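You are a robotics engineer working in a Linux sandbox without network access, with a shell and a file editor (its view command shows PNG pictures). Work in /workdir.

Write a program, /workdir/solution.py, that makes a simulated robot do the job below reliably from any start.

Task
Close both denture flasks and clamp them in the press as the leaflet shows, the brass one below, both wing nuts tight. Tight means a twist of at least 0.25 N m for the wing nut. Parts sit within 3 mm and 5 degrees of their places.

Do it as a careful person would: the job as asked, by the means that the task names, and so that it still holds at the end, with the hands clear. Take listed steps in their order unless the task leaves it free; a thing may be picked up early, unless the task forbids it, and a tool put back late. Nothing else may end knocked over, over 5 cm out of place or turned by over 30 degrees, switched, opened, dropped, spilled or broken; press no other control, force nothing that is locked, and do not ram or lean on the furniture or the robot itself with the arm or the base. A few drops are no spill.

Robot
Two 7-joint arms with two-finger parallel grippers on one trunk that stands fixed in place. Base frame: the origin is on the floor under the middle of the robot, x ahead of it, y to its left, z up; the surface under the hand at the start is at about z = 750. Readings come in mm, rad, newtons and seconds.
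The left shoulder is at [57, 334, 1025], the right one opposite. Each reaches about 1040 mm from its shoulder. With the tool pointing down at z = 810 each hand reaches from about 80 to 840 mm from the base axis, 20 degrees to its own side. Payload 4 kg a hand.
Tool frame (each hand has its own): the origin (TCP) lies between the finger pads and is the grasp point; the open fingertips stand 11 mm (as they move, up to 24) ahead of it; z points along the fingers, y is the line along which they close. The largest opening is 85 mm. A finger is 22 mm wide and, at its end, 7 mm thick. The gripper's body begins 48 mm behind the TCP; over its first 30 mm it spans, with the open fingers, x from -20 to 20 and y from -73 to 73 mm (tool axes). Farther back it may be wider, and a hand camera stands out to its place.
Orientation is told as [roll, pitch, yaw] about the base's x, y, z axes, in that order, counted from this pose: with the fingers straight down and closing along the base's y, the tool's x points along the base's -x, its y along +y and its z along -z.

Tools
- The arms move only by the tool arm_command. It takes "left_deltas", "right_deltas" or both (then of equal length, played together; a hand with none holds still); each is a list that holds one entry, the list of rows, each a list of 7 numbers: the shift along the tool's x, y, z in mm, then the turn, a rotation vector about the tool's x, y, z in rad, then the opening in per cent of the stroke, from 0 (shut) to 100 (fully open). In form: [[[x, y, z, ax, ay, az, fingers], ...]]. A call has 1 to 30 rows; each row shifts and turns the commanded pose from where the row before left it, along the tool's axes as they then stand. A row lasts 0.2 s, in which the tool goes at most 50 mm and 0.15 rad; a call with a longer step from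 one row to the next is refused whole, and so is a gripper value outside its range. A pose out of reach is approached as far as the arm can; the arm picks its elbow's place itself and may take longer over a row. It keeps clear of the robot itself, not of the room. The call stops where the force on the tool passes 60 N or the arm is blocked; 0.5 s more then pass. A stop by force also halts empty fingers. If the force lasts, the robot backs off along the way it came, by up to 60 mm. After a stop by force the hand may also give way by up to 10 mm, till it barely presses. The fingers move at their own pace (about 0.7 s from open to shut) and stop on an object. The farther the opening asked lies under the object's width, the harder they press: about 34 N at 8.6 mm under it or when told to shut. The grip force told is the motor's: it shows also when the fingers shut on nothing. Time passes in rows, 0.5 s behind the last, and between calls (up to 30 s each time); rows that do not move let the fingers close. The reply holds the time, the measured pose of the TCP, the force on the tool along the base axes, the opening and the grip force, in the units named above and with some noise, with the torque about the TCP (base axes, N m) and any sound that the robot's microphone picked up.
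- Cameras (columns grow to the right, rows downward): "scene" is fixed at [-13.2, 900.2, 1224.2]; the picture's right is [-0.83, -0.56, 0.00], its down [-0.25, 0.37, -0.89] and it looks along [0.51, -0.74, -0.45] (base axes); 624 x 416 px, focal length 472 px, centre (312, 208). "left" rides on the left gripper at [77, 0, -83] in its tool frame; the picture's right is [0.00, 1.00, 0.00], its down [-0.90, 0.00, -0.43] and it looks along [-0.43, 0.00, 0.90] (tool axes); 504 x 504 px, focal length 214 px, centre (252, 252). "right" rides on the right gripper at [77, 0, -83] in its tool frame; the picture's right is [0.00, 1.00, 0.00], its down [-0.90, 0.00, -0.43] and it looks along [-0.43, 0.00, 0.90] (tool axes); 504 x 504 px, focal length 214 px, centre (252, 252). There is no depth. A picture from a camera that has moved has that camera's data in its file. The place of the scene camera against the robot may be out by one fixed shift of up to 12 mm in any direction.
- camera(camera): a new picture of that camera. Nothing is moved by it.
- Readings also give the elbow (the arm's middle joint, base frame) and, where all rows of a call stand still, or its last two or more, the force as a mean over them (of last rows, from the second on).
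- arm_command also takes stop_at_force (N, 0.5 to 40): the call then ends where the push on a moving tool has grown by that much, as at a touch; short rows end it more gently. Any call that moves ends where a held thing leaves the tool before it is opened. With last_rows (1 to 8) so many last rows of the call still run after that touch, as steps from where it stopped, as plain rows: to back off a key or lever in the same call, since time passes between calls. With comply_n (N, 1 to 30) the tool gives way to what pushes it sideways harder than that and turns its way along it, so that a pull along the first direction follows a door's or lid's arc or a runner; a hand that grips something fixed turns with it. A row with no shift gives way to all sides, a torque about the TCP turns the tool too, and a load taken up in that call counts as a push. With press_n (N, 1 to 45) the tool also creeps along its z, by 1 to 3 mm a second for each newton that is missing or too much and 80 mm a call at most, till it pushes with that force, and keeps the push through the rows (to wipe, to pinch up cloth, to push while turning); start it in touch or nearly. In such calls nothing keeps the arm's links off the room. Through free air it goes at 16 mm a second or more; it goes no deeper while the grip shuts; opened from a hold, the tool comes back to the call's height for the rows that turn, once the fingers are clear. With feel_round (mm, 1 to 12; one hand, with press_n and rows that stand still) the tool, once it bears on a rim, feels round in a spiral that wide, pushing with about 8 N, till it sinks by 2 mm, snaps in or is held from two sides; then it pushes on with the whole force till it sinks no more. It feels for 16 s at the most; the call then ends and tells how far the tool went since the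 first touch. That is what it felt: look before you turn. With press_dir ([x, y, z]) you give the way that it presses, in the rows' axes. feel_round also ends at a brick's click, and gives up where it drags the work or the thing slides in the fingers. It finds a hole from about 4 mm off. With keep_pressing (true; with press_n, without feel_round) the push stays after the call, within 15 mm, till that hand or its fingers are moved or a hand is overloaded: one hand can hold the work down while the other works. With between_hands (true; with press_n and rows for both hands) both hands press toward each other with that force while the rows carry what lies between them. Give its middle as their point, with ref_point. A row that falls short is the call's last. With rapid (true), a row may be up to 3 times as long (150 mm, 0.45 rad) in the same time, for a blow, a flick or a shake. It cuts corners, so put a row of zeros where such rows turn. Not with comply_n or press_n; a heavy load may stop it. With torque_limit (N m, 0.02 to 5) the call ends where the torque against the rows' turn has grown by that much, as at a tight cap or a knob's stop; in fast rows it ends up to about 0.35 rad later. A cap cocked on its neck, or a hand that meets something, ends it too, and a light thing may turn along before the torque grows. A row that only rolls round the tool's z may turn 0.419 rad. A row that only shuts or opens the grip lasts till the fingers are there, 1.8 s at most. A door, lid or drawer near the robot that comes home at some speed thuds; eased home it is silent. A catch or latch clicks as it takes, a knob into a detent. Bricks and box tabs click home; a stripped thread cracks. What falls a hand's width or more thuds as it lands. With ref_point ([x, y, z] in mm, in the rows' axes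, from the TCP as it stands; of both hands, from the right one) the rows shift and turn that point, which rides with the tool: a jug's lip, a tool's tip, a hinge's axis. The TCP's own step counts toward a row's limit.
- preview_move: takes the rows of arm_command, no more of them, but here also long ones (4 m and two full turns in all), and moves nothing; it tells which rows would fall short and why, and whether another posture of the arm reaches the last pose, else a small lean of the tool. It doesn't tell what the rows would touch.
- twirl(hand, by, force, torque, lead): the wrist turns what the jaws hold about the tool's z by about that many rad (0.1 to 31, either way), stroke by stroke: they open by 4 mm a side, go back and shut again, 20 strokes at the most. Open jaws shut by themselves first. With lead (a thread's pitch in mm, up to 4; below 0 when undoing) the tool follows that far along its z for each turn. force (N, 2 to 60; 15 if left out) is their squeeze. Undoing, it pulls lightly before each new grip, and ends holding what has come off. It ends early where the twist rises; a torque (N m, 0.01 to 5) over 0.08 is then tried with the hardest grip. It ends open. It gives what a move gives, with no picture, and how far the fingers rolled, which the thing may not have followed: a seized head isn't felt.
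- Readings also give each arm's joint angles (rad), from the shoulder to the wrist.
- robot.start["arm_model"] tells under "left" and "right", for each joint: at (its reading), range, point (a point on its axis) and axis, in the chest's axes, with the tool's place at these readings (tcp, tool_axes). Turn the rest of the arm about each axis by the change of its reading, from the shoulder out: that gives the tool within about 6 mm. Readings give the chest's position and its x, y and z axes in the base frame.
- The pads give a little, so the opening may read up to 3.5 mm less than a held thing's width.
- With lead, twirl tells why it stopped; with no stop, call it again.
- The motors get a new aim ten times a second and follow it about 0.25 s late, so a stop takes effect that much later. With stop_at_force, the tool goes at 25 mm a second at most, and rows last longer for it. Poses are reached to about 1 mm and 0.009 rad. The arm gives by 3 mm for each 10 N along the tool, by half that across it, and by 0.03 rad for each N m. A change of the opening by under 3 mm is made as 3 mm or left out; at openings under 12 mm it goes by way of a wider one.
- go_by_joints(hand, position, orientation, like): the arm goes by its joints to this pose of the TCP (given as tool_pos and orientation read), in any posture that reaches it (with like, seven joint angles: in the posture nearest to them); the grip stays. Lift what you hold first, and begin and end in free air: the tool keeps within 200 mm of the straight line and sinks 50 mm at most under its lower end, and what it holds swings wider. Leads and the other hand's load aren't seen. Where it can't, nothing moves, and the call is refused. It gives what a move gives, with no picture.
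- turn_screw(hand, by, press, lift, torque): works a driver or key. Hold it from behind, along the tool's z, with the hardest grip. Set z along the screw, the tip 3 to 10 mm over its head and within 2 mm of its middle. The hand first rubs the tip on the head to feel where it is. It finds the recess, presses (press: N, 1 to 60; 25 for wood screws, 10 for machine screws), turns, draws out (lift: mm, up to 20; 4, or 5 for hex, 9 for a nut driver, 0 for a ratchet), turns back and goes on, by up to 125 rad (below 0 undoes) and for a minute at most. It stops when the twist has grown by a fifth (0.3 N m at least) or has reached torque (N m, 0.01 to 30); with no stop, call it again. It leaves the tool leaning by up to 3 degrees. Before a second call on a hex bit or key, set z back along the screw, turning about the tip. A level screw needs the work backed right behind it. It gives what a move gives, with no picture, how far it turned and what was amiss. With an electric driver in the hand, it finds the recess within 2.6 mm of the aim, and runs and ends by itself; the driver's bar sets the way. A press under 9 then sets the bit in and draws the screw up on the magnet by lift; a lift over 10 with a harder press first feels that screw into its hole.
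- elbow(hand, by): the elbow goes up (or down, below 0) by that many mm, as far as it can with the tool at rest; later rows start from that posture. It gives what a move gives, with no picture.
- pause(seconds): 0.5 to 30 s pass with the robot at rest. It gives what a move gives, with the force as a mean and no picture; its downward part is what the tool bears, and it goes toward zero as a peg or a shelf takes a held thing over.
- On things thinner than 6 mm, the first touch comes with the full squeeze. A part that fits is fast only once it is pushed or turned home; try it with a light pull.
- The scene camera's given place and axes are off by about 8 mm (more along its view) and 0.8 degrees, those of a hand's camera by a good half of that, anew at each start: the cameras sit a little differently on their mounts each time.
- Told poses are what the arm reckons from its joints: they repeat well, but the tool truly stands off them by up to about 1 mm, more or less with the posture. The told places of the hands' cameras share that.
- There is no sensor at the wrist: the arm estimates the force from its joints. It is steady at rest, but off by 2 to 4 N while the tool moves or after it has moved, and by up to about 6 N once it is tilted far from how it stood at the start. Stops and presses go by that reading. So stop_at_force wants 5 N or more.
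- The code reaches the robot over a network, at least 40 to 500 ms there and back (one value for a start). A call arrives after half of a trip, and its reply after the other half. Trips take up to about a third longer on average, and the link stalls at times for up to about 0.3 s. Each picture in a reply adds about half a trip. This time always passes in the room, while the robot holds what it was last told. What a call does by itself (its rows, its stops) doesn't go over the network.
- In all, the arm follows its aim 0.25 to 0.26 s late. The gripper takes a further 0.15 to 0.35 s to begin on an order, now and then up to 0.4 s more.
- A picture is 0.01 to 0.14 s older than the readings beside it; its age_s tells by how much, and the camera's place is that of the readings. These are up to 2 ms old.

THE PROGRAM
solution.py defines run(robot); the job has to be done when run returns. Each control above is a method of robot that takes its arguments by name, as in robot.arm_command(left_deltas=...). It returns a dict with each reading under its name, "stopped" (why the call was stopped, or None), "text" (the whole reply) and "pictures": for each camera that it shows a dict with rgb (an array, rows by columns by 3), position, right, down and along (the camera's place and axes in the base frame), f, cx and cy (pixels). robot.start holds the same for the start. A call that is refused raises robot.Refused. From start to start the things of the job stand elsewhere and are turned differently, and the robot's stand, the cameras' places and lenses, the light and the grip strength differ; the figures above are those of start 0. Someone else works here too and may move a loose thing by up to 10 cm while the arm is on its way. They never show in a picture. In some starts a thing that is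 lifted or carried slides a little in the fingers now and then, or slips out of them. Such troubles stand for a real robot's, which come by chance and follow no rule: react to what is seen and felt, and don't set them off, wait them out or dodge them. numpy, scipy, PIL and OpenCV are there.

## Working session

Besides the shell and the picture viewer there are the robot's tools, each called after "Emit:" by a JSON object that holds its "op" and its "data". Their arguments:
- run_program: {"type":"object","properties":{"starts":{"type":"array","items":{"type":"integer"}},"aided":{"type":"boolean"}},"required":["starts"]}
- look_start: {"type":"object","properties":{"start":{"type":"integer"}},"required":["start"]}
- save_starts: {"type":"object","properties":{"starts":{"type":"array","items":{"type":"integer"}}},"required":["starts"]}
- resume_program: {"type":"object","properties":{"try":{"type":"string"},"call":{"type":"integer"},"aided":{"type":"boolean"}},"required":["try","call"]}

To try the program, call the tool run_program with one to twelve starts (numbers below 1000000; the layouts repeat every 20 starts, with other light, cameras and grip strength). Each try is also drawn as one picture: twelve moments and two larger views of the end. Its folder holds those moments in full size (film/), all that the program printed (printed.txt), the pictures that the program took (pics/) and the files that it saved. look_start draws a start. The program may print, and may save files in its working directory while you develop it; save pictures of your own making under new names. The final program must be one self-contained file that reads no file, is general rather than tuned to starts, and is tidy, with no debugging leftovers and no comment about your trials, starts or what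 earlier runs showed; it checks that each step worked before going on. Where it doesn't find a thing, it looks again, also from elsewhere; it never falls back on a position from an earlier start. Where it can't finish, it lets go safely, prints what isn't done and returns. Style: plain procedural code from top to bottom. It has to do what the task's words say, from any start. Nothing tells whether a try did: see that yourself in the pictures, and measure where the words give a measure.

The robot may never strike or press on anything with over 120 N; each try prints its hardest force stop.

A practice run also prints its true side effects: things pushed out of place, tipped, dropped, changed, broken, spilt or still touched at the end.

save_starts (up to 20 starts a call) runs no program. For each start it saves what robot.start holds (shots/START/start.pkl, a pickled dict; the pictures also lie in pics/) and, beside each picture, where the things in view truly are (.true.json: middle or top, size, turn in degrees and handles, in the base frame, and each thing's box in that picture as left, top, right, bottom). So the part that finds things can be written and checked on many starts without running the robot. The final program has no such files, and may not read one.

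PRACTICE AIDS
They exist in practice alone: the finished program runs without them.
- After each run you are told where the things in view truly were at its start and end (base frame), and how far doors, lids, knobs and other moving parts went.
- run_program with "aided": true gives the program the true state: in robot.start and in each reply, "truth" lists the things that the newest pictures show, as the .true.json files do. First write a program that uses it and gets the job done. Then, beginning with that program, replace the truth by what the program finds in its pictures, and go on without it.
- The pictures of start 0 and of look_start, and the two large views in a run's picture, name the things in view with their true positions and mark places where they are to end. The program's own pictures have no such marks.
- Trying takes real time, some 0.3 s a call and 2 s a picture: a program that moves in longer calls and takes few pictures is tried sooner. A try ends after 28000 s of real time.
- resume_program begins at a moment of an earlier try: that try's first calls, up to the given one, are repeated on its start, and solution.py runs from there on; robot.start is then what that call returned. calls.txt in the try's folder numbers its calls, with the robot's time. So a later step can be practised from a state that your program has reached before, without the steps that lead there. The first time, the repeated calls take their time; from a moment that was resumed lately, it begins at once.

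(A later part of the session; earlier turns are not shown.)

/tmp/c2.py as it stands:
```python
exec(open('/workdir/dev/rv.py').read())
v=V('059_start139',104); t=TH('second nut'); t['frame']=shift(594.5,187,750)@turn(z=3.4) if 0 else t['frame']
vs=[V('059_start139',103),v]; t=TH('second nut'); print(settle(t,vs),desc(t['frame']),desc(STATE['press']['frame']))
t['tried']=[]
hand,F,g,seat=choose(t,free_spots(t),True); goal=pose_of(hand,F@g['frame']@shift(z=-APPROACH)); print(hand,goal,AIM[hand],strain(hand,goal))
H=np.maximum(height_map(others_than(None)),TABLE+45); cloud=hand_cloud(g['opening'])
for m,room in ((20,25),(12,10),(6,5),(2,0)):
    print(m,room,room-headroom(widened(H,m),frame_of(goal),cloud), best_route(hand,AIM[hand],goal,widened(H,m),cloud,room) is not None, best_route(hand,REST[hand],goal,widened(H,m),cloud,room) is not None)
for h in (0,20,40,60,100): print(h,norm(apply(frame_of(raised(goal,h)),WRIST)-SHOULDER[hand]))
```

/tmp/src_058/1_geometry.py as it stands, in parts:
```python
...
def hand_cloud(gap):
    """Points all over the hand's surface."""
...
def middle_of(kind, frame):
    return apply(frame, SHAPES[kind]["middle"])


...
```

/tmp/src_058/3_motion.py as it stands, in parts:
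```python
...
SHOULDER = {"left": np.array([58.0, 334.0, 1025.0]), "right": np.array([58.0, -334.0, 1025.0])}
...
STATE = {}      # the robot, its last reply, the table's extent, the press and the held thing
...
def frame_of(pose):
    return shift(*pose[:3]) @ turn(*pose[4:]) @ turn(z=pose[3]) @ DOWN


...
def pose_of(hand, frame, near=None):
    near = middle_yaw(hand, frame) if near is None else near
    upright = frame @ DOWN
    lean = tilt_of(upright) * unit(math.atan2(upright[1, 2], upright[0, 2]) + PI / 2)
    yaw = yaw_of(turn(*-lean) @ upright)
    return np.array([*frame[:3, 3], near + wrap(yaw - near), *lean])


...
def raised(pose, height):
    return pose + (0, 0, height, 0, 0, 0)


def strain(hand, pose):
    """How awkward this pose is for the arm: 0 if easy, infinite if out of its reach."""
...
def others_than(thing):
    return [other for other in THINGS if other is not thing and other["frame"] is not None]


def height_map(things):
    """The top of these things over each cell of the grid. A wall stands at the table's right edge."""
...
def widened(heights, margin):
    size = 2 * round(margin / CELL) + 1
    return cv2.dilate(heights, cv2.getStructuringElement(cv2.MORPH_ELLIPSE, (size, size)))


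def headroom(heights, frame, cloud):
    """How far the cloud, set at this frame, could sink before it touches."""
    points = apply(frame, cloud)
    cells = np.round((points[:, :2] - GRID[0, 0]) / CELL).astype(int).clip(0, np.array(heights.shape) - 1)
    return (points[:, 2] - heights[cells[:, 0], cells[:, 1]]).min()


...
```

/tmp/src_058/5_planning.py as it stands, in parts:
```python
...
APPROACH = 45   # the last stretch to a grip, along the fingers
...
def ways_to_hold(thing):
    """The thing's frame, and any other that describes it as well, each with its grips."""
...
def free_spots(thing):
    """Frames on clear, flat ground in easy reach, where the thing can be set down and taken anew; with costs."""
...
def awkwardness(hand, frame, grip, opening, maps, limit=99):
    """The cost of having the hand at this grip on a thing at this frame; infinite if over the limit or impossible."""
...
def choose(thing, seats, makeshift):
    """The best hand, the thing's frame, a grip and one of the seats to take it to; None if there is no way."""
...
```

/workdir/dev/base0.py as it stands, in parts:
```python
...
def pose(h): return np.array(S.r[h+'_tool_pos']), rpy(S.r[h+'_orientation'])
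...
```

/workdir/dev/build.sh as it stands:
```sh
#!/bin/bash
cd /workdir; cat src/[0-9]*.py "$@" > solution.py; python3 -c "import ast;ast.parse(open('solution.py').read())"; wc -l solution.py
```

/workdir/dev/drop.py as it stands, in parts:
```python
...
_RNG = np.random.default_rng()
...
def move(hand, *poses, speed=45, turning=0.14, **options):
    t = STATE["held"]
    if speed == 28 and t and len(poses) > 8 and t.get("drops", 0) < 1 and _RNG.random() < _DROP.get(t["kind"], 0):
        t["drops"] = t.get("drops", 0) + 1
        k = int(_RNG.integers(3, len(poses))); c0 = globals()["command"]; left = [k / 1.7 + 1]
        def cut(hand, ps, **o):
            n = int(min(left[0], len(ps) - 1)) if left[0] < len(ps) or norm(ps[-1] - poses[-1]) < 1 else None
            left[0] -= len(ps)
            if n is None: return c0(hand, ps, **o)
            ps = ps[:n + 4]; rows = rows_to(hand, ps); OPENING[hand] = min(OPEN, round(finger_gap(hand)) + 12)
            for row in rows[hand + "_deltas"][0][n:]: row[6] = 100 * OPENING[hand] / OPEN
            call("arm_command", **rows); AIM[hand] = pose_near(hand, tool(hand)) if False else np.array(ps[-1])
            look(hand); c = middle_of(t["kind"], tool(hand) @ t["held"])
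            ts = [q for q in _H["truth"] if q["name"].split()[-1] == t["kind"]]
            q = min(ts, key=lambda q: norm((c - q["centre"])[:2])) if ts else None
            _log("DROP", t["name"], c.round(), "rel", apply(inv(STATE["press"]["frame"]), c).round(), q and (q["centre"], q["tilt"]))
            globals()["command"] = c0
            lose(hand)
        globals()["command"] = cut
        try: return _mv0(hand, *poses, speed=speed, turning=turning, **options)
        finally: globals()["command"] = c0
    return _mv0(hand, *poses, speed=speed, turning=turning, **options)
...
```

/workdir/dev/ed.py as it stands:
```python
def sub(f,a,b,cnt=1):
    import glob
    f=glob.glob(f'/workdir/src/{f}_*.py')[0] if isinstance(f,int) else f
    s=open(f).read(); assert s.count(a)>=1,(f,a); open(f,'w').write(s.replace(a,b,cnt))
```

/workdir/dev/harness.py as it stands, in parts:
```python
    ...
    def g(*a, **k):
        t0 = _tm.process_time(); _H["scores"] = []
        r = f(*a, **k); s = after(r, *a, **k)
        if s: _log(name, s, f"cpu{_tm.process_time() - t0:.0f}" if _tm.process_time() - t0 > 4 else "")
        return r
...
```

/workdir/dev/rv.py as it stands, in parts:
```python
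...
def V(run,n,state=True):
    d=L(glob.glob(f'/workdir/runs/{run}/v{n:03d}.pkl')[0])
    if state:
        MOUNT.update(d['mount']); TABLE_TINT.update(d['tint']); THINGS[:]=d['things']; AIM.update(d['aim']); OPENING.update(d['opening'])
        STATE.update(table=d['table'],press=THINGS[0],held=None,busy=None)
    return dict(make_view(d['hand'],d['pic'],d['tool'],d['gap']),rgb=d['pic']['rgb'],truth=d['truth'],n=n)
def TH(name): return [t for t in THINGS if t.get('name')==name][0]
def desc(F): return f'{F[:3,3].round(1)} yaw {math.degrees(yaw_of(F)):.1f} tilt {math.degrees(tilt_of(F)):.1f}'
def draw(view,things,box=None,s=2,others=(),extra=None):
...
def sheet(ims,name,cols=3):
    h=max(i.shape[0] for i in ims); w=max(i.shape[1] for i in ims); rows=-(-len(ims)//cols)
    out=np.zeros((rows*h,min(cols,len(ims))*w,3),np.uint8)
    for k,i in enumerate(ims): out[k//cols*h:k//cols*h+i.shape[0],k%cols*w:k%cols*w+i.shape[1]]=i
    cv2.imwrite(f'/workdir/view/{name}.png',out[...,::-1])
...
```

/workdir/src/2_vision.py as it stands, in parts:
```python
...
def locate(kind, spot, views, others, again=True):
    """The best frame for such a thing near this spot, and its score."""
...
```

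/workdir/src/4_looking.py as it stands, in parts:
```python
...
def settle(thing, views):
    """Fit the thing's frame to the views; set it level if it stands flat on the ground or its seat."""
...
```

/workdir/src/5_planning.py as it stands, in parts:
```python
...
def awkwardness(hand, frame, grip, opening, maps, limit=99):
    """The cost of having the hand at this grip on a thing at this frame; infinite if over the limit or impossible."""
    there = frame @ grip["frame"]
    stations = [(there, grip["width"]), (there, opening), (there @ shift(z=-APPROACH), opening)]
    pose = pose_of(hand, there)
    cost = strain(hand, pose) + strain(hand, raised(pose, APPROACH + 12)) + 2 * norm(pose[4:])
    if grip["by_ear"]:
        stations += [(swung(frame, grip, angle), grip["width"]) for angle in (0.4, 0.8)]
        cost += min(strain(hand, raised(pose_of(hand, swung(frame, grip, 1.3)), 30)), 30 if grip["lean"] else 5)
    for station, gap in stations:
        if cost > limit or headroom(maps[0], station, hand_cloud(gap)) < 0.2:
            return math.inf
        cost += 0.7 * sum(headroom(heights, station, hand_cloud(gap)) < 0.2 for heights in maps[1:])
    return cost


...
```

```bash
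cd /workdir; cat > /tmp/t.py <<'EOF'
exec(open('/workdir/dev/ed.py').read())
sub(5,'''    pose = pose_of(hand, there)
    cost = strain(hand, pose) + strain(hand, raised(pose, APPROACH + 12)) + 2 * norm(pose[4:])
''','''    pose, backed = pose_of(hand, there), pose_of(hand, stations[2][0])
    cost = max(strain(hand, raised(pose, APPROACH + 12)), strain(hand, raised(backed, 12)))
    cost += strain(hand, pose) + 2 * norm(pose[4:])
''')
sub('/workdir/dev/drop.py','''k = int(_RNG.integers(3, len(poses)));''','''near = [i for i, p in enumerate(poses) if i > 2 and norm(middle_of(t["kind"], frame_of(p) @ t["held"])[:2] - STATE["press"]["frame"][:2, 3]) < 110]
        k = int(_RNG.choice(near)) if near else int(_RNG.integers(3, len(poses)));''')
EOF
python3 /tmp/t.py; python3 /tmp/c2.py | head -2; dev/build.sh dev/harness.py dev/drop.py
```

```text
0.528360690534576 [582.1 189.6 750. ] yaw -167.4 tilt 0.0 [591.9  61.7 750. ] yaw -76.9 tilt 0.0
1902 solution.py
Traceback (most recent call last):
  File "/tmp/c2.py", line 5, in <module>
    hand,F,g,seat=choose(t,free_spots(t),True); goal=pose_of(hand,F@g['frame']@shift(z=-APPROACH)); print(hand,goal,AIM[hand],strain(hand,goal))
    ^^^^^^^^^^^^^
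TypeError: cannot unpack non-iterable NoneType object
```

Emit:
{"op": "run_program", "data": {"starts": [150,151,152,153,154,155,156,157], "aided": true}}

```text
start 150: the program ran to its end; ended at 753 s after 253 calls; force stops 0; side effects: none; picture: runs/060_start150/film.png
truly, at the start (base frame, mm): flask press middle [482.0, 51.0, 843.0], turned -92.0 degrees; brass flask bottom middle [284.0, 428.0, 778.0], turned -103.0 degrees; brass flask ring middle [514.0, 450.0, 773.0], turned -13.0 degrees; brass flask lid middle [476.0, 252.0, 766.0], turned 158.0 degrees; alloy flask bottom middle [299.0, -98.0, 778.0], turned 82.0 degrees; alloy flask ring middle [492.0, -156.0, 775.0], turned -94.0 degrees; alloy flask lid middle [545.0, -364.0, 766.0], turned 14.0 degrees; pressure bar middle [350.0, -372.0, 762.0], turned -143.0 degrees; press spring middle [344.0, 231.0, 769.0], turned -141.0 degrees; press spring middle [320.0, 142.0, 761.0], turned -102.0 degrees; wing nut middle [297.0, 203.0, 771.0], turned 81.0 degrees; wing nut middle [346.0, 7.0, 763.0], turned 21.0 degrees; left flask board middle [373.0, 317.0, 760.0], turned -90.0 degrees; right flask board middle [404.0, -220.0, 758.0], turned -94.0 degrees; flask press leaflet middle [697.0, 74.0, 883.0], turned -92.0 degrees
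truly, at the end (base frame, mm): flask press middle [482.0, 51.0, 843.0], turned -92.0 degrees; brass flask bottom middle [483.0, 51.0, 786.0], turned -91.0 degrees; brass flask ring middle [483.0, 51.0, 807.0], turned 89.0 degrees; brass flask lid middle [466.0, 139.0, 807.0], turned -140.0 degrees; alloy flask bottom middle [299.0, -98.0, 778.0], turned 82.0 degrees; alloy flask ring middle [492.0, -156.0, 775.0], turned -94.0 degrees; alloy flask lid middle [545.0, -364.0, 766.0], turned 14.0 degrees; pressure bar middle [350.0, -372.0, 762.0], turned -143.0 degrees; press spring middle [344.0, 231.0, 769.0], turned -141.0 degrees; press spring middle [320.0, 142.0, 761.0], turned -102.0 degrees; wing nut middle [297.0, 203.0, 771.0], turned 81.0 degrees; wing nut middle [346.0, 7.0, 763.0], turned 21.0 degrees; right flask board middle [404.0, -220.0, 758.0], turned -94.0 degrees; left flask board middle [373.0, 317.0, 760.0], turned -90.0 degrees
brass ring: it has slipped out of the fingers
brass lid: it has slipped out of the fingers
brass lid: it has slipped out of the fingers
Stopped: the brass lid was not found. Not done: brass lid, alloy bottom, alloy ring, alloy lid, bar, first spring, second spring, first nut, second nut, tightening the nuts.

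start 151: the program ran to its end; ended at 1542 s after 643 calls; force stops 0; side effects: none; picture: runs/060_start151/film.png
truly, at the start (base frame, mm): flask press middle [442.0, 113.0, 843.0], turned -102.0 degrees; brass flask bottom middle [321.0, 537.0, 778.0], turned -56.0 degrees; brass flask ring middle [525.0, 519.0, 775.0], turned 167.0 degrees; brass flask lid middle [481.0, 310.0, 766.0], turned 2.0 degrees; alloy flask bottom middle [312.0, -107.0, 778.0], turned -95.0 degrees; alloy flask ring middle [477.0, -102.0, 775.0], turned -123.0 degrees; alloy flask lid middle [484.0, -338.0, 765.0], turned 10.0 degrees; pressure bar middle [334.0, -296.0, 772.0], turned 55.0 degrees; press spring middle [319.0, 196.0, 761.0], turned 176.0 degrees; press spring middle [314.0, 52.0, 761.0], turned -150.0 degrees; wing nut middle [384.0, 347.0, 771.0], turned -147.0 degrees; wing nut middle [291.0, 135.0, 763.0], turned 68.0 degrees; left flask board middle [392.0, 413.0, 760.0], turned -90.0 degrees; right flask board middle [395.0, -196.0, 758.0], turned -81.0 degrees; flask press leaflet middle [733.0, 111.0, 883.0], turned -80.0 degrees
truly, at the end (base frame, mm): flask press middle [442.0, 113.0, 843.0], turned -102.0 degrees; brass flask bottom middle [442.0, 113.0, 786.0], turned -102.0 degrees; brass flask ring middle [442.0, 113.0, 807.0], turned -102.0 degrees; brass flask lid middle [442.0, 113.0, 826.0], turned -102.0 degrees; alloy flask bottom middle [443.0, 113.0, 848.0], turned -102.0 degrees; alloy flask ring middle [443.0, 113.0, 869.0], turned -102.0 degrees; alloy flask lid middle [444.0, 113.0, 888.0], turned 79.0 degrees; pressure bar middle [442.0, 113.0, 896.0], turned -102.0 degrees; press spring middle [455.0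, 177.0, 913.0], turned -172.0 degrees; press spring middle [428.0, 48.0, 913.0], turned -147.0 degrees; wing nut middle [455.0, 178.0, 937.0], turned -170.0 degrees; wing nut middle [429.0, 49.0, 937.0], turned 24.0 degrees; left flask board middle [392.0, 413.0, 760.0], turned -90.0 degrees; right flask board middle [395.0, -196.0, 758.0], turned -81.0 degrees
brass bottom: it has slipped out of the fingers
brass bottom: it has slipped out of the fingers
brass ring: it has slipped out of the fingers
brass lid: it has slipped out of the fingers
alloy bottom: it has slipped out of the fingers
alloy ring: it has slipped out of the fingers
alloy lid: it has slipped out of the fingers
bar: it has slipped out of the fingers
Both flasks are clamped in the press and both nuts are tight.

start 152: the program ran to its end; ended at 1852 s after 778 calls; force stops 0; side effects: none; picture: runs/060_start152/film.png
truly, at the start (base frame, mm): flask press middle [492.0, 59.0, 843.0], turned -87.0 degrees; brass flask bottom middle [311.0, 209.0, 778.0], turned 140.0 degrees; brass flask ring middle [601.0, 434.0, 775.0], turned 53.0 degrees; brass flask lid middle [529.0, 299.0, 766.0], turned 87.0 degrees; alloy flask bottom middle [289.0, -157.0, 777.0], turned -150.0 degrees; alloy flask ring middle [308.0, 49.0, 767.0], turned -4.0 degrees; alloy flask lid middle [585.0, -121.0, 766.0], turned -5.0 degrees; pressure bar middle [615.0, -365.0, 763.0], turned 84.0 degrees; press spring middle [471.0, 523.0, 761.0], turned -67.0 degrees; press spring middle [388.0, -29.0, 761.0], turned -76.0 degrees; wing nut middle [408.0, 549.0, 763.0], turned 159.0 degrees; wing nut middle [628.0, 136.0, 763.0], turned -133.0 degrees; left flask board middle [455.0,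 340.0, 760.0], turned -90.0 degrees; flask press leaflet middle [792.0, 66.0, 883.0], turned -86.0 degrees; right flask board middle [464.0, -221.0, 758.0], turned -86.0 degrees
truly, at the end (base frame, mm): flask press middle [492.0, 59.0, 843.0], turned -87.0 degrees; brass flask bottom middle [492.0, 59.0, 786.0], turned -87.0 degrees; brass flask ring middle [493.0, 59.0, 807.0], turned -87.0 degrees; brass flask lid middle [493.0, 59.0, 826.0], turned 93.0 degrees; alloy flask bottom middle [494.0, 59.0, 848.0], turned -87.0 degrees; alloy flask ring middle [493.0, 59.0, 869.0], turned 93.0 degrees; alloy flask lid middle [494.0, 60.0, 888.0], turned 93.0 degrees; pressure bar middle [492.0, 58.0, 896.0], turned 93.0 degrees; press spring middle [496.0, -8.0, 913.0], turned -82.0 degrees; press spring middle [488.0, 124.0, 913.0], turned -77.0 degrees; wing nut middle [495.0, -7.0, 937.0], turned 121.0 degrees; wing nut middle [488.0, 124.0, 937.0], turned 178.0 degrees; left flask board middle [455.0, 340.0, 760.0], turned -90.0 degrees; right flask board middle [464.0, -221.0, 758.0], turned -86.0 degrees
brass bottom: it has slipped out of the fingers
brass bottom: it has slipped out of the fingers
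brass ring: it has slipped out of the fingers
brass lid: it has slipped out of the fingers
alloy bottom: it has slipped out of the fingers
alloy bottom: left hand out of reach, approached as far as the arm can
alloy ring: it has slipped out of the fingers
alloy lid: it has slipped out of the fingers
alloy lid: it has slipped out of the fingers
bar: it has slipped out of the fingers
bar: it has slipped out of the fingers
Both flasks are clamped in the press and both nuts are tight.

start 153: the program ran to its end; ended at 1323 s after 450 calls; force stops 0; side effects: none; picture: runs/060_start153/film.png
truly, at the start (base frame, mm): flask press middle [591.0, 84.0, 843.0], turned -87.0 degrees; brass flask bottom middle [463.0, 481.0, 778.0], turned 83.0 degrees; brass flask ring middle [657.0, 557.0, 772.0], turned -74.0 degrees; brass flask lid middle [589.0, 274.0, 766.0], turned -2.0 degrees; alloy flask bottom middle [444.0, -123.0, 778.0], turned -91.0 degrees; alloy flask ring middle [598.0, -116.0, 775.0], turned -71.0 degrees; alloy flask lid middle [552.0, -352.0, 764.0], turned 148.0 degrees; pressure bar middle [371.0, -288.0, 764.0], turned -79.0 degrees; press spring middle [709.0, 357.0, 769.0], turned 142.0 degrees; press spring middle [447.0, 127.0, 761.0], turned -119.0 degrees; wing nut middle [366.0, 359.0, 763.0], turned 65.0 degrees; wing nut middle [464.0, 79.0, 763.0], turned -170.0 degrees; right flask board middle [527.0, -194.0, 758.0], turned -91.0 degrees; left flask board middle [555.0, 390.0, 760.0], turned -90.0 degrees; flask press leaflet middle [864.0, 112.0, 883.0], turned -96.0 degrees
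truly, at the end (base frame, mm): flask press middle [592.0, 84.0, 843.0], turned -87.0 degrees; brass flask bottom middle [592.0, 84.0, 786.0], turned -87.0 degrees; brass flask ring middle [593.0, 84.0, 807.0], turned 93.0 degrees; brass flask lid middle [593.0, 84.0, 826.0], turned 93.0 degrees; alloy flask bottom middle [594.0, 84.0, 848.0], turned -87.0 degrees; alloy flask ring middle [593.0, 84.0, 869.0], turned 93.0 degrees; alloy flask lid middle [593.0, 84.0, 888.0], turned -87.0 degrees; pressure bar middle [570.0, 87.0, 910.0], turned -91.0 degrees; press spring middle [709.0, 357.0, 769.0], turned 142.0 degrees; press spring middle [442.0, 132.0, 761.0], turned -134.0 degrees; wing nut middle [366.0, 359.0, 763.0], turned 65.0 degrees; wing nut middle [440.0, 108.0, 763.0], turned -161.0 degrees; left flask board middle [555.0, 390.0, 760.0], turned -90.0 degrees; right flask board middle [527.0, -194.0, 758.0], turned -91.0 degrees
brass bottom: it has slipped out of the fingers
brass ring: it has slipped out of the fingers
brass lid: it has slipped out of the fingers
alloy bottom: it has slipped out of the fingers
alloy ring: it has slipped out of the fingers
alloy lid: it has slipped out of the fingers
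alloy lid: it has slipped out of the fingers
bar: it has slipped out of the fingers
Stopped: the bar was not found. Not done: bar, first spring, second spring, first nut, second nut, tightening the nuts.

start 154: the program ran to its end; ended at 1562 s after 707 calls; force stops 0; side effects: none; picture: runs/060_start154/film.png
truly, at the start (base frame, mm): flask press middle [583.0, 55.0, 843.0], turned -90.0 degrees; brass flask bottom middle [424.0, 103.0, 770.0], turned -9.0 degrees; brass flask ring middle [681.0, 408.0, 774.0], turned 81.0 degrees; brass flask lid middle [580.0, 241.0, 766.0], turned -32.0 degrees; alloy flask bottom middle [347.0, -121.0, 778.0], turned 5.0 degrees; alloy flask ring middle [485.0, -116.0, 775.0], turned -91.0 degrees; alloy flask lid middle [615.0, -301.0, 766.0], turned -103.0 degrees; pressure bar middle [372.0, -286.0, 768.0], turned -97.0 degrees; press spring middle [638.0, 534.0, 761.0], turned 97.0 degrees; press spring middle [369.0, 503.0, 760.0], turned -176.0 degrees; wing nut middle [409.0, 412.0, 771.0], turned 112.0 degrees; wing nut middle [344.0, -4.0, 763.0], turned 151.0 degrees; right flask board middle [508.0, -193.0, 758.0], turned -92.0 degrees; left flask board middle [505.0, 340.0, 760.0], turned -90.0 degrees; flask press leaflet middle [797.0, 48.0, 883.0], turned -89.0 degrees
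truly, at the end (base frame, mm): flask press middle [583.0, 55.0, 843.0], turned -90.0 degrees; brass flask bottom middle [584.0, 55.0, 786.0], turned -90.0 degrees; brass flask ring middle [584.0, 55.0, 807.0], turned 90.0 degrees; brass flask lid middle [585.0, 55.0, 826.0], turned -90.0 degrees; alloy flask bottom middle [584.0, 55.0, 848.0], turned -90.0 degrees; alloy flask ring middle [584.0, 55.0, 869.0], turned -90.0 degrees; alloy flask lid middle [583.0, 55.0, 888.0], turned -90.0 degrees; pressure bar middle [583.0, 55.0, 896.0], turned 90.0 degrees; press spring middle [584.0, 121.0, 913.0], turned 125.0 degrees; press spring middle [584.0, -12.0, 913.0], turned 40.0 degrees; wing nut middle [583.0, -11.0, 936.0], turned 98.0 degrees; wing nut middle [583.0, 121.0, 937.0], turned -129.0 degrees; left flask board middle [505.0, 340.0, 760.0], turned -90.0 degrees; right flask board middle [508.0, -193.0, 758.0], turned -92.0 degrees
brass bottom: it has slipped out of the fingers
brass ring: it has slipped out of the fingers
brass lid: it has slipped out of the fingers
alloy bottom: it has slipped out of the fingers
alloy ring: it has slipped out of the fingers
alloy lid: it has slipped out of the fingers
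bar: it has slipped out of the fingers
first spring: it has slipped out of the fingers
second spring: it does not go into its place
Both flasks are clamped in the press and both nuts are tight.

start 155: the program ran to its end; ended at 1847 s after 717 calls; force stops 0; side effects: none; picture: runs/060_start155/film.png
truly, at the start (base frame, mm): flask press middle [585.0, 22.0, 843.0], turned -100.0 degrees; brass flask bottom middle [419.0, 284.0, 778.0], turned -88.0 degrees; brass flask ring middle [638.0, 337.0, 775.0], turned -95.0 degrees; brass flask lid middle [603.0, 205.0, 766.0], turned 80.0 degrees; alloy flask bottom middle [352.0, -108.0, 777.0], turned -34.0 degrees; alloy flask ring middle [576.0, -193.0, 775.0], turned -91.0 degrees; alloy flask lid middle [595.0, -413.0, 765.0], turned 149.0 degrees; pressure bar middle [434.0, -358.0, 771.0], turned 134.0 degrees; press spring middle [393.0, 0.0, 761.0], turned -130.0 degrees; press spring middle [403.0, 451.0, 760.0], turned 5.0 degrees; wing nut middle [375.0, 90.0, 763.0], turned 65.0 degrees; wing nut middle [323.0, 249.0, 763.0], turned -90.0 degrees; left flask board middle [505.0, 290.0, 760.0], turned -90.0 degrees; right flask board middle [491.0, -262.0, 758.0], turned -91.0 degrees
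truly, at the end (base frame, mm): flask press middle [585.0, 22.0, 843.0], turned -100.0 degrees; brass flask bottom middle [585.0, 22.0, 786.0], turned -100.0 degrees; brass flask ring middle [586.0, 21.0, 807.0], turned -100.0 degrees; brass flask lid middle [587.0, 21.0, 826.0], turned 80.0 degrees; alloy flask bottom middle [587.0, 21.0, 848.0], turned -101.0 degrees; alloy flask ring middle [586.0, 21.0, 869.0], turned -100.0 degrees; alloy flask lid middle [586.0, 21.0, 888.0], turned -100.0 degrees; pressure bar middle [585.0, 21.0, 896.0], turned -100.0 degrees; press spring middle [596.0, 86.0, 913.0], turned -81.0 degrees; press spring middle [574.0, -43.0, 912.0], turned 101.0 degrees; wing nut middle [596.0, 87.0, 937.0], turned -145.0 degrees; wing nut middle [573.0, -43.0, 936.0], turned -24.0 degrees; right flask board middle [491.0, -262.0, 758.0], turned -91.0 degrees; left flask board middle [505.0, 290.0, 760.0], turned -90.0 degrees
brass bottom: it has slipped out of the fingers
brass ring: it has slipped out of the fingers
brass lid: it has been moved
brass lid: it has slipped out of the fingers
alloy bottom: it has slipped out of the fingers
alloy ring: it has slipped out of the fingers
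alloy lid: it has slipped out of the fingers
bar: it has slipped out of the fingers
first spring: it has slipped out of the fingers
second spring: it has slipped out of the fingers
first nut: it has slipped out of the fingers
second nut: it has slipped out of the fingers
Both flasks are clamped in the press and both nuts are tight.

start 156: the program ran to its end; ended at 1535 s after 630 calls; force stops 0; side effects: flasks nut on the floor; picture: runs/060_start156/film.png
truly, at the start (base frame, mm): flask press middle [489.0, 108.0, 843.0], turned -100.0 degrees; brass flask bottom middle [373.0, 443.0, 778.0], turned -100.0 degrees; brass flask ring middle [518.0, 485.0, 775.0], turned -14.0 degrees; brass flask lid middle [455.0, 322.0, 766.0], turned 89.0 degrees; alloy flask bottom middle [295.0, -1.0, 776.0], turned 141.0 degrees; alloy flask ring middle [521.0, -59.0, 775.0], turned 93.0 degrees; alloy flask lid middle [413.0, -213.0, 766.0], turned 162.0 degrees; pressure bar middle [274.0, -231.0, 768.0], turned -89.0 degrees; press spring middle [301.0, 174.0, 761.0], turned -120.0 degrees; press spring middle [382.0, 590.0, 761.0], turned -92.0 degrees; wing nut middle [198.0, 434.0, 763.0], turned -40.0 degrees; wing nut middle [368.0, 137.0, 763.0], turned 96.0 degrees; left flask board middle [405.0, 390.0, 760.0], turned -90.0 degrees; right flask board middle [405.0, -160.0, 758.0], turned -90.0 degrees; flask press leaflet middle [727.0, 115.0, 883.0], turned -91.0 degrees
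truly, at the end (base frame, mm): flask press middle [489.0, 108.0, 843.0], turned -100.0 degrees; brass flask bottom middle [489.0, 108.0, 786.0], turned -100.0 degrees; brass flask ring middle [490.0, 108.0, 807.0], turned -100.0 degrees; brass flask lid middle [489.0, 108.0, 826.0], turned 80.0 degrees; alloy flask bottom middle [489.0, 108.0, 848.0], turned -100.0 degrees; alloy flask ring middle [489.0, 108.0, 869.0], turned 80.0 degrees; alloy flask lid middle [488.0, 108.0, 888.0], turned -100.0 degrees; pressure bar middle [489.0, 108.0, 896.0], turned 80.0 degrees; press spring middle [501.0, 173.0, 913.0], turned -135.0 degrees; press spring middle [477.0, 44.0, 913.0], turned 96.0 degrees; wing nut middle [500.0, 173.0, 938.0], turned -135.0 degrees; left flask board middle [405.0, 390.0, 760.0], turned -90.0 degrees; right flask board middle [405.0, -160.0, 758.0], turned -90.0 degrees
brass bottom: it has slipped out of the fingers
brass ring: it has slipped out of the fingers
brass lid: it has slipped out of the fingers
alloy bottom: it has slipped out of the fingers
alloy bottom: it has slipped out of the fingers
alloy ring: it has slipped out of the fingers
bar: it has slipped out of the fingers
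second spring: it has slipped out of the fingers
second spring: it has slipped out of the fingers
first nut: it has slipped out of the fingers
first nut: it has been moved
Stopped: the second nut was not found. Not done: second nut, tightening the nuts.

start 157: the program ran to its end; ended at 2064 s after 812 calls; force stops 0; side effects: flasks brass lid was dropped, not set down; flasks alloy lid was dropped, not set down; flasks brass bottom was dropped, not set down; picture: runs/060_start157/film.png
truly, at the start (base frame, mm): flask press middle [458.0, 117.0, 843.0], turned -102.0 degrees; brass flask bottom middle [406.0, 565.0, 777.0], turned -68.0 degrees; brass flask ring middle [587.0, 490.0, 773.0], turned -68.0 degrees; brass flask lid middle [282.0, 180.0, 758.0], turned 13.0 degrees; alloy flask bottom middle [276.0, -31.0, 778.0], turned 70.0 degrees; alloy flask ring middle [536.0, -112.0, 775.0], turned -178.0 degrees; alloy flask lid middle [490.0, -305.0, 765.0], turned 135.0 degrees; pressure bar middle [422.0, -78.0, 764.0], turned 67.0 degrees; press spring middle [502.0, 351.0, 769.0], turned -152.0 degrees; press spring middle [318.0, 438.0, 769.0], turned -107.0 degrees; wing nut middle [305.0, 79.0, 763.0], turned -176.0 degrees; wing nut middle [244.0, 389.0, 771.0], turned -148.0 degrees; left flask board middle [401.0, 419.0, 760.0], turned -90.0 degrees; right flask board middle [407.0, -148.0, 758.0], turned -95.0 degrees; flask press leaflet middle [719.0, 119.0, 883.0], turned -90.0 degrees
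truly, at the end (base frame, mm): flask press middle [458.0, 117.0, 843.0], turned -102.0 degrees; brass flask bottom middle [459.0, 117.0, 786.0], turned -102.0 degrees; brass flask ring middle [459.0, 117.0, 807.0], turned -103.0 degrees; brass flask lid middle [459.0, 117.0, 826.0], turned -103.0 degrees; alloy flask bottom middle [459.0, 117.0, 848.0], turned -104.0 degrees; alloy flask ring middle [460.0, 117.0, 869.0], turned -104.0 degrees; alloy flask lid middle [460.0, 116.0, 888.0], turned -104.0 degrees; pressure bar middle [459.0, 118.0, 896.0], turned 78.0 degrees; press spring middle [473.0, 182.0, 913.0], turned -165.0 degrees; press spring middle [444.0, 52.0, 913.0], turned -103.0 degrees; wing nut middle [363.0, 93.0, 760.0], turned 106.0 degrees; wing nut middle [473.0, 182.0, 938.0], turned -135.0 degrees; left flask board middle [401.0, 419.0, 760.0], turned -90.0 degrees; right flask board middle [407.0, -148.0, 758.0], turned -95.0 degrees; flask press leaflet middle [719.0, 119.0, 883.0], turned -90.0 degrees
brass bottom: it has slipped out of the fingers
brass ring: it has slipped out of the fingers
brass lid: it has slipped out of the fingers
brass lid: it has slipped out of the fingers
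alloy bottom: it has slipped out of the fingers
alloy ring: it has slipped out of the fingers
alloy lid: it has slipped out of the fingers
alloy lid: it does not go into its place
bar: it has slipped out of the fingers
second spring: it has slipped out of the fingers
second spring: it has slipped out of the fingers
first nut: it has slipped out of the fingers
second nut: it has slipped out of the fingers
second nut: it has slipped out of the fingers
second nut: it has slipped out of the fingers
second nut: there is no way to take it
second nut: there is no way to take it
second nut: there is no way to take it
second nut: there is no way to take it
second nut: there is no way to take it
second nut: there is no way to take it
second nut: there is no way to take it
Stopped: the second nut could not be put in place. Not done: second nut, tightening the nuts.
```

```bash
cd /workdir; for s in 150 151 152 153 154 155 156 157; do echo "== $s"; python3 - <<EOF
import re
L=open('runs/060_start$s/log.txt').read().splitlines()
for i,l in enumerate(L):
    if 'TROUBLE it has slipped' in l:
        d=L[i-1] if 'DROP' in L[i-1] else None
        nxt=[m for m in L[i+1:] if 'choose' in m or ('sits_on True' in m) or 'TROUBLE' in m][:1]
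        if nxt and 'sits_on True' in nxt[0]: print(d and d[:110] or 'natural '+l[:60], '->', nxt[0][:50])
EOF
done; grep -E "TROUBLE|choose|inspect|DROP|sits_on" runs/060_start157/log.txt | sed -n '/DROP alloy lid/,/DROP bar/p' | cut -c1-170
```

```text
== 150
== 151
[558] DROP alloy bottom [442. 112. 868.] rel [ -0.  -0. 118.] ([442.0, 113.0, 786.0], 0) -> [572] sits_on True [ 0.5 -1.2  0.4] y0.1 t1.0 
== 152
== 153
natural [767] TROUBLE it has slipped out of the fingers v96 ['attemp -> [850] sits_on True [ 0.1  2.4 -0. ] y0.3 t1.1 
== 154
== 155
[146] DROP brass bottom [584.  21. 827.] rel [ 0. -0. 77.] ([585.0, 22.0, 786.0], 0) -> [161] sits_on True [-0.4  0.4  0.1] y0.0 t0.6 
[200] DROP brass ring [585.  21. 831.] rel [-0.  0. 81.] ([584.0, 22.0, 807.0], 0) -> [214] sits_on True [-0.5 -0.4  0.6] y-0.4 t0.4 
[754] DROP alloy ring [585.  20. 895.] rel [  0.  -0. 145.] ([586.0, 21.0, 807.0], 0) -> [774] sits_on True [-0.4  1.5  0.5] y-0.1 t0.7 
== 156
[580] DROP alloy ring [490. 108. 894.] rel [ -0.   0. 144.] ([490.0, 108.0, 807.0], 0) -> [592] sits_on True [ 0.3 -0.1  0.5] y-0.1 t0.6 
== 157
[240] DROP brass ring [456. 117. 832.] rel [-0. -1. 82.] ([458.0, 118.0, 807.0], 0) -> [254] sits_on True [-2.4  1.4  0.2] y-0.1 t0.4 
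[812] DROP alloy lid [370. 141. 901.] rel [ -4. -91. 151.] ([310.0, 154.0, 758.0], 0)
[812] TROUBLE it has slipped out of the fingers v95 ['travel', 'go_clear', 'move', 'move', 'cut', 'lose']
[846] inspect == alloy lid v99 ok s0.77 m0.79 err[ 1.   0.6 -0. ] y0 t0/0 cpu13
[846] choose right cost-0.2 w18 pick[256.6 165.9 774.9  -3.3  -0.   -0. ] put[404.5 129.8 904.9  -3.4  -0.   -0. ] 
[881] sits_on False [0.4 1.1 7.8] y0.0 t7.8 
[898] sits_on False [-2.3 -0.7  7.6] y-0.6 t7.6 
[912] sits_on False [-1.7 -0.6  7.7] y0.0 t7.6 
[930] sits_on False [ 2.6 -0.9  6.4] y0.7 t6.4 
[943] sits_on False [-0.4 -1.5  7.2] y0.4 t7.0 
[961] sits_on False [ 4.1 -0.   7.2] y1.6 t6.9 
[974] sits_on False [ 0.3 -0.9  6.6] y0.3 t6.5 
[992] sits_on False [3.3 1.8 7. ] y1.7 t6.6 
[996] TROUBLE it does not go into its place v117 ['<module>', 'run', 'install', 'attempt', 'move_part', 'set_in_press']
[1087] inspect == alloy lid v126 ok s0.60 m0.74 err[ 0.6  1.3 -0.4] y0 t5/5 
[1087] sits_on False [-11.8  -1.1   2.6] y6.0 t5.4 
[1087] choose left cost1.7 w18 pick[407.3 138.  913.5   3.   -0.    0.1] put[404.7 130.8 906.8   2.9  -0.   -0. ] 
[1118] sits_on True [ 0.   0.5 -0.3] y-0.4 t0.8 
[1118] sits_on True [ 0.   0.5 -0.3] y-0.4 t0.8 
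[1123] sits_on True [-0.6  1.   0. ] y0.0 t0.0 
[1134] inspect == bar v133 ok s0.69 m0.68 err[1.4 1.2 0. ] y-0 t0/0 
[1134] choose left cost0.4 w40 pick[423.4 -76.8 782.1   1.2  -0.    0. ] put[459.1 118.9 914.1   1.4  -0.   -0. ] 
[1153] DROP bar [459. 119. 953.] rel [  0.  -0. 203.] ([429.0, 120.0, 899.0], 10)
```

```bash
cd /workdir; python3 - <<'EOF'
import glob,re
for f in sorted(glob.glob('runs/0[3-5]*/log.txt')):
    L=open(f).read().splitlines()
    for i,l in enumerate(L):
        if 'TROUBLE it has slipped' in l:
            d=L[i-1] if 'DROP' in L[i-1] else None
            nxt=[m for m in L[i+1:] if 'choose' in m or ('sits_on True' in m) or 'TROUBLE' in m][:1]
            who=[m for m in L[i+1:] if 'inspect ==' in m][:1]
            if nxt and 'sits_on True' in nxt[0]: print(f.split('/')[1], 'forced' if d else 'natural', who[0][:40], re.findall(r"\[.*\]",l[8:])[0][-60:])
EOF
```

```text
052_start111 natural [585] inspect == brass lid v74 ok s0.53  ['attempt', 'move_part', 'set_in_press', 'see_held', 'lose']
052_start117 natural [449] inspect == brass lid v60 ok s0.51  ['lower_onto', 'touch', 'move', 'move', 'command', 'lose']
052_start119 forced [425] inspect == alloy ring v62 ok s0.80 ['travel', 'go_clear', 'move', 'move', 'cut', 'lose']
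```

```bash
cd /workdir; grep -E "DROP|sound|heard" runs/060_start157/log.txt | cut -c1-130; echo; grep -h -E "DROP (brass lid|alloy lid|brass bottom)" runs/060_start15[0-6]/log.txt | cut -c1-120; grep -E "TROUBLE|choose|inspect|DROP|sits_on" runs/060_start157/log.txt | sed -n '1,/alloy bottom/p' | cut -c1-150
```

```text
[147]     heard thud
[147] DROP brass bottom [458. 118. 844.] rel [ 0. -1. 94.] ([430.0, 114.0, 791.0], 6)
[240] DROP brass ring [456. 117. 832.] rel [-0. -1. 82.] ([458.0, 118.0, 807.0], 0)
[296] DROP brass lid [322. 155. 919.] rel [ -10. -140.  169.] ([317.0, 174.0, 758.0], 0)
[489] DROP alloy bottom [319. 121. 817.] rel [  26. -137.   67.] ([310.0, 102.0, 781.0], 15)
[570] DROP alloy ring [438. 124. 891.] rel [ -2. -20. 141.] ([458.0, 117.0, 807.0], 0)
[812] DROP alloy lid [370. 141. 901.] rel [ -4. -91. 151.] ([310.0, 154.0, 758.0], 0)
[1153] DROP bar [459. 119. 953.] rel [  0.  -0. 203.] ([429.0, 120.0, 899.0], 10)
[1314]     heard thud
[1314] DROP second spring [445.  55. 958.] rel [ 66.  -1. 208.] ([473.0, 182.0, 913.0], 0)
[1440] DROP first nut [265. 368. 819.] rel [-201. -245.   69.] ([320.0, 405.0, 768.0], 90)
[1735] DROP second nut [308.  84. 818.] rel [  67. -141.   68.] ([309.0, 83.0, 763.0], 0)
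[1820]     heard thud

[315] DROP brass lid [526. 119. 897.] rel [-69.  41. 147.] ([466.0, 139.0, 807.0], 68)
[141] DROP brass bottom [342. 458. 818.] rel [-319. -168.   68.] ([333.0, 504.0, 778.0], 0)
[702] DROP alloy lid [442. 114. 913.] rel [ -0.  -0. 163.] ([442.0, 113.0, 826.0], 0)
[409] DROP brass lid [492.  58. 956.] rel [ -0.   0. 206.] ([463.0, 56.0, 829.0], 10)
[865] DROP alloy lid [510.  51. 925.] rel [  8.  19. 175.] ([493.0, 59.0, 826.0], 0)
[151] DROP brass bottom [477. 134. 817.] rel [ -57. -112.   67.] ([484.0, 186.0, 770.0], 0)
[349] DROP brass lid [424. 178. 941.] rel [-104. -163.  191.] ([372.0, 200.0, 758.0], 0)
[688] DROP alloy lid [555.  85. 900.] rel [ -3. -36. 150.] ([593.0, 84.0, 826.0], 0)
[131] DROP brass bottom [464.  51. 832.] rel [   3. -118.   82.] ([436.0, 72.0, 770.0], 0)
[315] DROP brass lid [618.  55. 907.] rel [ -0.  34. 157.] ([555.0, 65.0, 829.0], 11)
[570] DROP alloy lid [579.  56. 916.] rel [ -3.  -5. 166.] ([585.0, 55.0, 826.0], 0)
[146] DROP brass bottom [584.  21. 827.] rel [ 0. -0. 77.] ([585.0, 22.0, 786.0], 0)
[361] DROP brass lid [606.  15. 901.] rel [  2.  22. 151.] ([462.0, 42.0, 766.0], 7)
[824] DROP alloy lid [584.  20. 913.] rel [  1.  -1. 163.] ([587.0, 21.0, 826.0], 0)
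[141] DROP brass bottom [489. 107. 874.] rel [  1.  -0. 124.] ([418.0, 109.0, 788.0], 17)
[316] DROP brass lid [490. 108. 955.] rel [ -0.   0. 205.] ([466.0, 109.0, 829.0], 9)
[123] inspect == brass bottom v15 ok s0.77 m0.78 err[-0.3  0.8 -0.3] y-0 t10/10 
[123] choose left cost0.0 w60 pick[407.  574.1 799.4   2.8  -0.2   0. ] put[462.  121.3 809.9   2.3  -0.   -0. ] 
[147] DROP brass bottom [458. 118. 844.] rel [ 0. -1. 94.] ([430.0, 114.0, 791.0], 6)
[147] TROUBLE it has slipped out of the fingers v18 ['travel', 'go_clear', 'move', 'move', 'cut', 'lose']
[161] inspect == brass bottom v20 ok s0.47 m0.82 err[ 1.   1.3 -0.7] y0 t6/6 cpu5
[161] sits_on False [  8.1 -26.9   4.3] y4.0 t6.0 
[161] choose right cost0.0 w60 pick[435.2 116.1 814.2  -0.8   0.1   0. ] put[462.  121.3 809.9  -0.9  -0.   -0. ] 
[197] sits_on True [-0.9 -0.3  1.1] y0.1 t0.7 
[197] sits_on True [-0.9 -0.3  1.1] y0.1 t0.7 
[201] sits_on True [ 1.  -1.4  0. ] y0.6 t0.0 
[216] inspect == brass ring v27 ok s0.61 m0.75 err[-0.2  1.6  0.1] y-0 t5/5 
[216] choose left cost1.1 w24 pick[634.6 510.2 787.    2.   -0.    0.1] put[506.1 107.1 825.1   1.4  -0.   -0. ] 
[240] DROP brass ring [456. 117. 832.] rel [-0. -1. 82.] ([458.0, 118.0, 807.0], 0)
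[240] TROUBLE it has slipped out of the fingers v30 ['travel', 'go_clear', 'move', 'move', 'cut', 'lose']
[254] inspect == brass ring v32 ok s0.52 m0.76 err[0.9 1.1 0.2] y0 t0/0 cpu6
[254] sits_on True [-2.4  1.4  0.2] y-0.1 t0.4 
[266] inspect == brass lid v34 ok s0.75 m0.76 err[ 1.   1.3 -0. ] y0 t0/0 
[266] choose right cost-0.2 w18 pick[295.6 127.3 774.9  -1.3  -0.   -0. ] put[402.7 128.1 842.9  -3.3  -0.   -0. ] 
[296] DROP brass lid [322. 155. 919.] rel [ -10. -140.  169.] ([317.0, 174.0, 758.0], 0)
[296] TROUBLE it has slipped out of the fingers v37 ['travel', 'go_clear', 'move', 'move', 'cut', 'lose']
[312] inspect == brass lid v39 ok s0.73 m0.75 err[ 0.8  1.2 -0. ] y1 t0/0 cpu5
[312] choose right cost-0.2 w18 pick[263.8 162.1 774.9  -2.9  -0.   -0. ] put[402.7 128.1 842.9  -3.3  -0.   -0. ] 
[334] TROUBLE it has slipped out of the fingers v40 ['move_part', 'pick_up', 'move', 'move', 'command', 'lose']
[415] inspect == brass lid v49 ok s0.73 m0.76 err[ 0.9  0.7 -0. ] y-0 t0/0 cpu5
[415] choose left cost1.7 w18 pick[265.3 160.4 776.8   3.4  -0.   -0. ] put[404.  130.  844.8   2.9  -0.   -0. ] 
[448] sits_on True [-0.2 -0.2 -0.1] y-0.1 t1.7 
[448] sits_on True [-0.2 -0.2 -0.1] y-0.1 t1.7 
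[452] sits_on True [ 0.6 -0.2 -0. ] y-0.4 t0.0 
[463] inspect == alloy bottom v56 ok s0.70 m0.71 err[ 1.   0.7 -0. ] y0 t0/0 cpu4
```

```bash
cd /workdir
grep -E "TROUBLE|choose|inspect|DROP|sits_on|see_in" runs/060_start150/log.txt | sed -n '/DROP brass lid/,$p' | cut -c1-150 | head -12; grep -E "TROUBLE|choose|inspect|DROP|sits_on|see_in" runs/060_start153/log.txt | sed -n '/DROP bar/,$p' | cut -c1-150 | head -9;  grep -E "TROUBLE|choose|inspect|DROP" runs/060_start156/log.txt | sed -n '/DROP first nut/,$p' | cut -c1-170 | head -16; grep -E "TROUBLE|choose|inspect|DROP" runs/060_start157/log.txt | sed -n '/DROP second nut/,$p' | cut -c1-170 | head -14
```

```text
[315] DROP brass lid [526. 119. 897.] rel [-69.  41. 147.] ([466.0, 139.0, 807.0], 68)
[315] TROUBLE it has slipped out of the fingers v42 ['travel', 'go_clear', 'move', 'move', 'cut', 'lose']
[386] see_in_press False m0.78 
[386] inspect == brass lid v51 FAIL s0.01 m0.19 err[ 17.1 -88.2  19. ] y48 t0/68 cpu11
[411] inspect_press == brass lid v55 FAIL s0.20 - cpu25
[498] see_in_press False m0.74 
[498] inspect == brass lid v64 FAIL s0.02 m0.14 err[ 16.9 -88.1  19. ] y48 t0/68 cpu10
[521] inspect_press == brass lid v68 FAIL s0.20 - cpu19
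[600] see_in_press False m0.73 
[600] inspect == brass lid v77 FAIL s0.03 m0.16 err[ 17.  -88.4  19. ] y48 t0/68 cpu9
[622] inspect_press == brass lid v81 FAIL s0.17 - cpu19
[701] see_in_press False m0.73 
[886] DROP bar [593.  83. 953.] rel [  1.   1. 203.] ([570.0, 87.0, 910.0], 90)
[886] TROUBLE it has slipped out of the fingers v110 ['travel', 'go_clear', 'move', 'move', 'cut', 'lose']
[905] see_in_press False m0.37 
[905] inspect == bar v112 FAIL s0.05 m0.34 err[ 22.   -3.6 -14. ] y4 t0/90 cpu7
[916] see_in_press False m0.37 
[916] inspect == bar v114 FAIL s0.09 m0.37 err[  23.3   -4.3 -154. ] y-89 t0/90 cpu6
[928] see_in_press False m0.37 cpu4
[928] inspect == bar v116 FAIL s0.11 m0.37 err[ 22.   -3.6 -14. ] y4 t0/90 cpu8
[952] inspect_press == bar v120 FAIL s0.22 - cpu28
[968] DROP first nut [229. 434. 819.] rel [-277. -312.   69.] ([174.0, 412.0, 748.0], 89)
[968] TROUBLE it has slipped out of the fingers v137 ['travel', 'go_clear', 'move', 'move', 'cut', 'lose']
[989] inspect == first nut v141 FAIL s0.33 m0.32 err[-114.1  336.7   -5.1] y17 t113/0 cpu8
[1001] inspect == first nut v143 FAIL s0.17 m0.24 err[130.5   1.9 183. ] y21 t0/0 cpu6
[1022] inspect_press == first nut v147 ok s0.34 err[199.8 -70.3  43. ] y-62 t91/0 cpu89
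[1022] choose none 
[1022] choose left cost10.1 w21 pick[576.7  96.3 823.9  -0.1   0.    0.3] put[334.   58.3 778.8   1.4  -0.3   0.1] 
[1056] TROUBLE it has been moved v148 ['<module>', 'run', 'install', 'attempt', 'move_part', 'pick_up']
[1113] inspect == first nut v157 ok s0.60 m0.59 err[0.1 0.2 0. ] y0 t0/0 
[1113] choose left cost0.6 w21 pick[370.1 171.2 778.7   1.    0.    0. ] put[500.8 172.9 961.7   0.9   0.   -0. ] 
[1267] inspect == second nut v164 FAIL s0.26 m0.26 err[ -22.1 -129.8    8. ] y35 t0/0 cpu10
[1328] inspect == second nut v173 FAIL s0.19 m0.23 err[-239.2 -455.2 -178.7] y66 t124/0 
[1358] inspect == second nut v177 FAIL s0.22 m0.22 err[  67.7 -223.  -175. ] y45 t10/0 cpu12
[1421] inspect == second nut v186 FAIL s0.25 m0.25 err[ -22.3 -130.     8. ] y35 t0/0 cpu8
[1484] inspect == second nut v195 FAIL s0.13 m0.27 err[ 330.1  117.7 -170.6] y-64 t103/0 cpu7
[1502] inspect == second nut v197 FAIL s0.12 m0.19 err[-236.9 -454.4 -178.8] y65 t131/0 cpu7
[1735] DROP second nut [308.  84. 818.] rel [  67. -141.   68.] ([309.0, 83.0, 763.0], 0)
[1735] TROUBLE it has slipped out of the fingers v203 ['travel', 'go_clear', 'move', 'move', 'cut', 'lose']
[1796] inspect == second nut v212 ok s0.55 m0.55 err[0.8 0.3 0. ] y-0 t0/0 
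[1796] choose right cost0.6 w21 pick[309.8  83.3 778.7  -1.7   0.    0. ] put[444.2  53.8 961.7  -1.8  -0.   -0. ] 
[1820] TROUBLE it has slipped out of the fingers v214 ['travel', 'go_clear', 'move', 'move', 'command', 'lose']
[1838] inspect == second nut v216 ok s0.52 m0.52 err[0.9 0.9 0.9] y-0 t88/90 
[1838] choose none 
[1838] choose none 
[1838] TROUBLE there is no way to take it v216 ['_run_code', '<module>', 'run', 'install', 'attempt', 'move_part']
[1895] inspect == second nut v225 ok s0.49 m0.50 err[1.1 1.2 0.5] y-1 t91/90 
[1895] choose none 
[1895] choose none 
[1895] TROUBLE there is no way to take it v225 ['_run_code', '<module>', 'run', 'install', 'attempt', 'move_part']
[1904] inspect == second nut v227 ok s0.49 m0.50 err[0.9 1.2 0.5] y-1 t91/90 
```

```bash
cd /workdir; cat > /tmp/c3.py <<'EOF'
exec(open('/workdir/dev/rv.py').read())
run=sys.argv[1]; k=int(sys.argv[2]); name=sys.argv[3]
vs=[V(run,k-1),V(run,k)]; t=TH(name); t['tried']=[]
q=[q for q in vs[1]['truth'] if t['kind'] in q['name'] and q['centre'][2]<800][0]
t['frame'],s=locate(t['kind'],np.array(q['centre'][:2]),vs,others_than(t)); print(settle(t,vs),desc(t['frame']),desc(STATE['press']['frame']))
H=height_map(others_than(t)); maps=[widened(H,m) for m in (2,6,12)]
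for hand in SHOULDER:
    ok=[(round(awkwardness(hand,F,g,g['opening'],maps),1),g['width'],pose_of(hand,F@g['frame'])[3:].round(1).tolist()) for F,g in ways_to_hold(t)]
    print(hand,[o for o in ok if o[0]<99][:6],len(ok))
    hr=[(round(float(min(headroom(maps[0],F@g['frame'],hand_cloud(w)) for w in (g['width'],g['opening']))),1),g['width'],round(strain(hand,pose_of(hand,F@g['frame'])),1),pose_of(hand,F@g['frame'])[2:].round(1).tolist()) for F,g in ways_to_hold(t)]
    print(sorted(hr,reverse=True)[:4])
p=choose(t,free_spots(t),True); print(p and (p[0],p[2]['width'],pose_of(p[0],p[1]@p[2]['frame']),desc(p[3])))
sheet([draw(v,[(t['kind'],t['frame'])],s=1) for v in vs],'a')
EOF
python3 /tmp/c3.py 060_start157 216 "second nut"
```

```text
0.5191546234542005 [351.3  90.5 760.5] yaw 105.6 tilt 88.2 [458.8 118.2 750. ] yaw -102.8 tilt 0.0
left [] 70
[(-4.4, 49, 0.0, [776.0, 3.4, 0.1, -0.5]), (-4.4, 49, 0.0, [776.0, 0.3, 0.1, -0.5]), (-5.7, 49, 0.0, [774.7, 3.4, 0.1, -0.5]), (-5.7, 49, 0.0, [774.7, 0.3, 0.1, -0.5])]
right [] 70
[(-4.4, 49, np.float64(1.2), [776.0, 0.3, 0.1, -0.5]), (-4.4, 49, 0.0, [776.0, -2.9, 0.1, -0.5]), (-5.7, 49, np.float64(1.2), [774.7, 0.3, 0.1, -0.5]), (-5.7, 49, 0.0, [774.7, -2.9, 0.1, -0.5])]
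None
```

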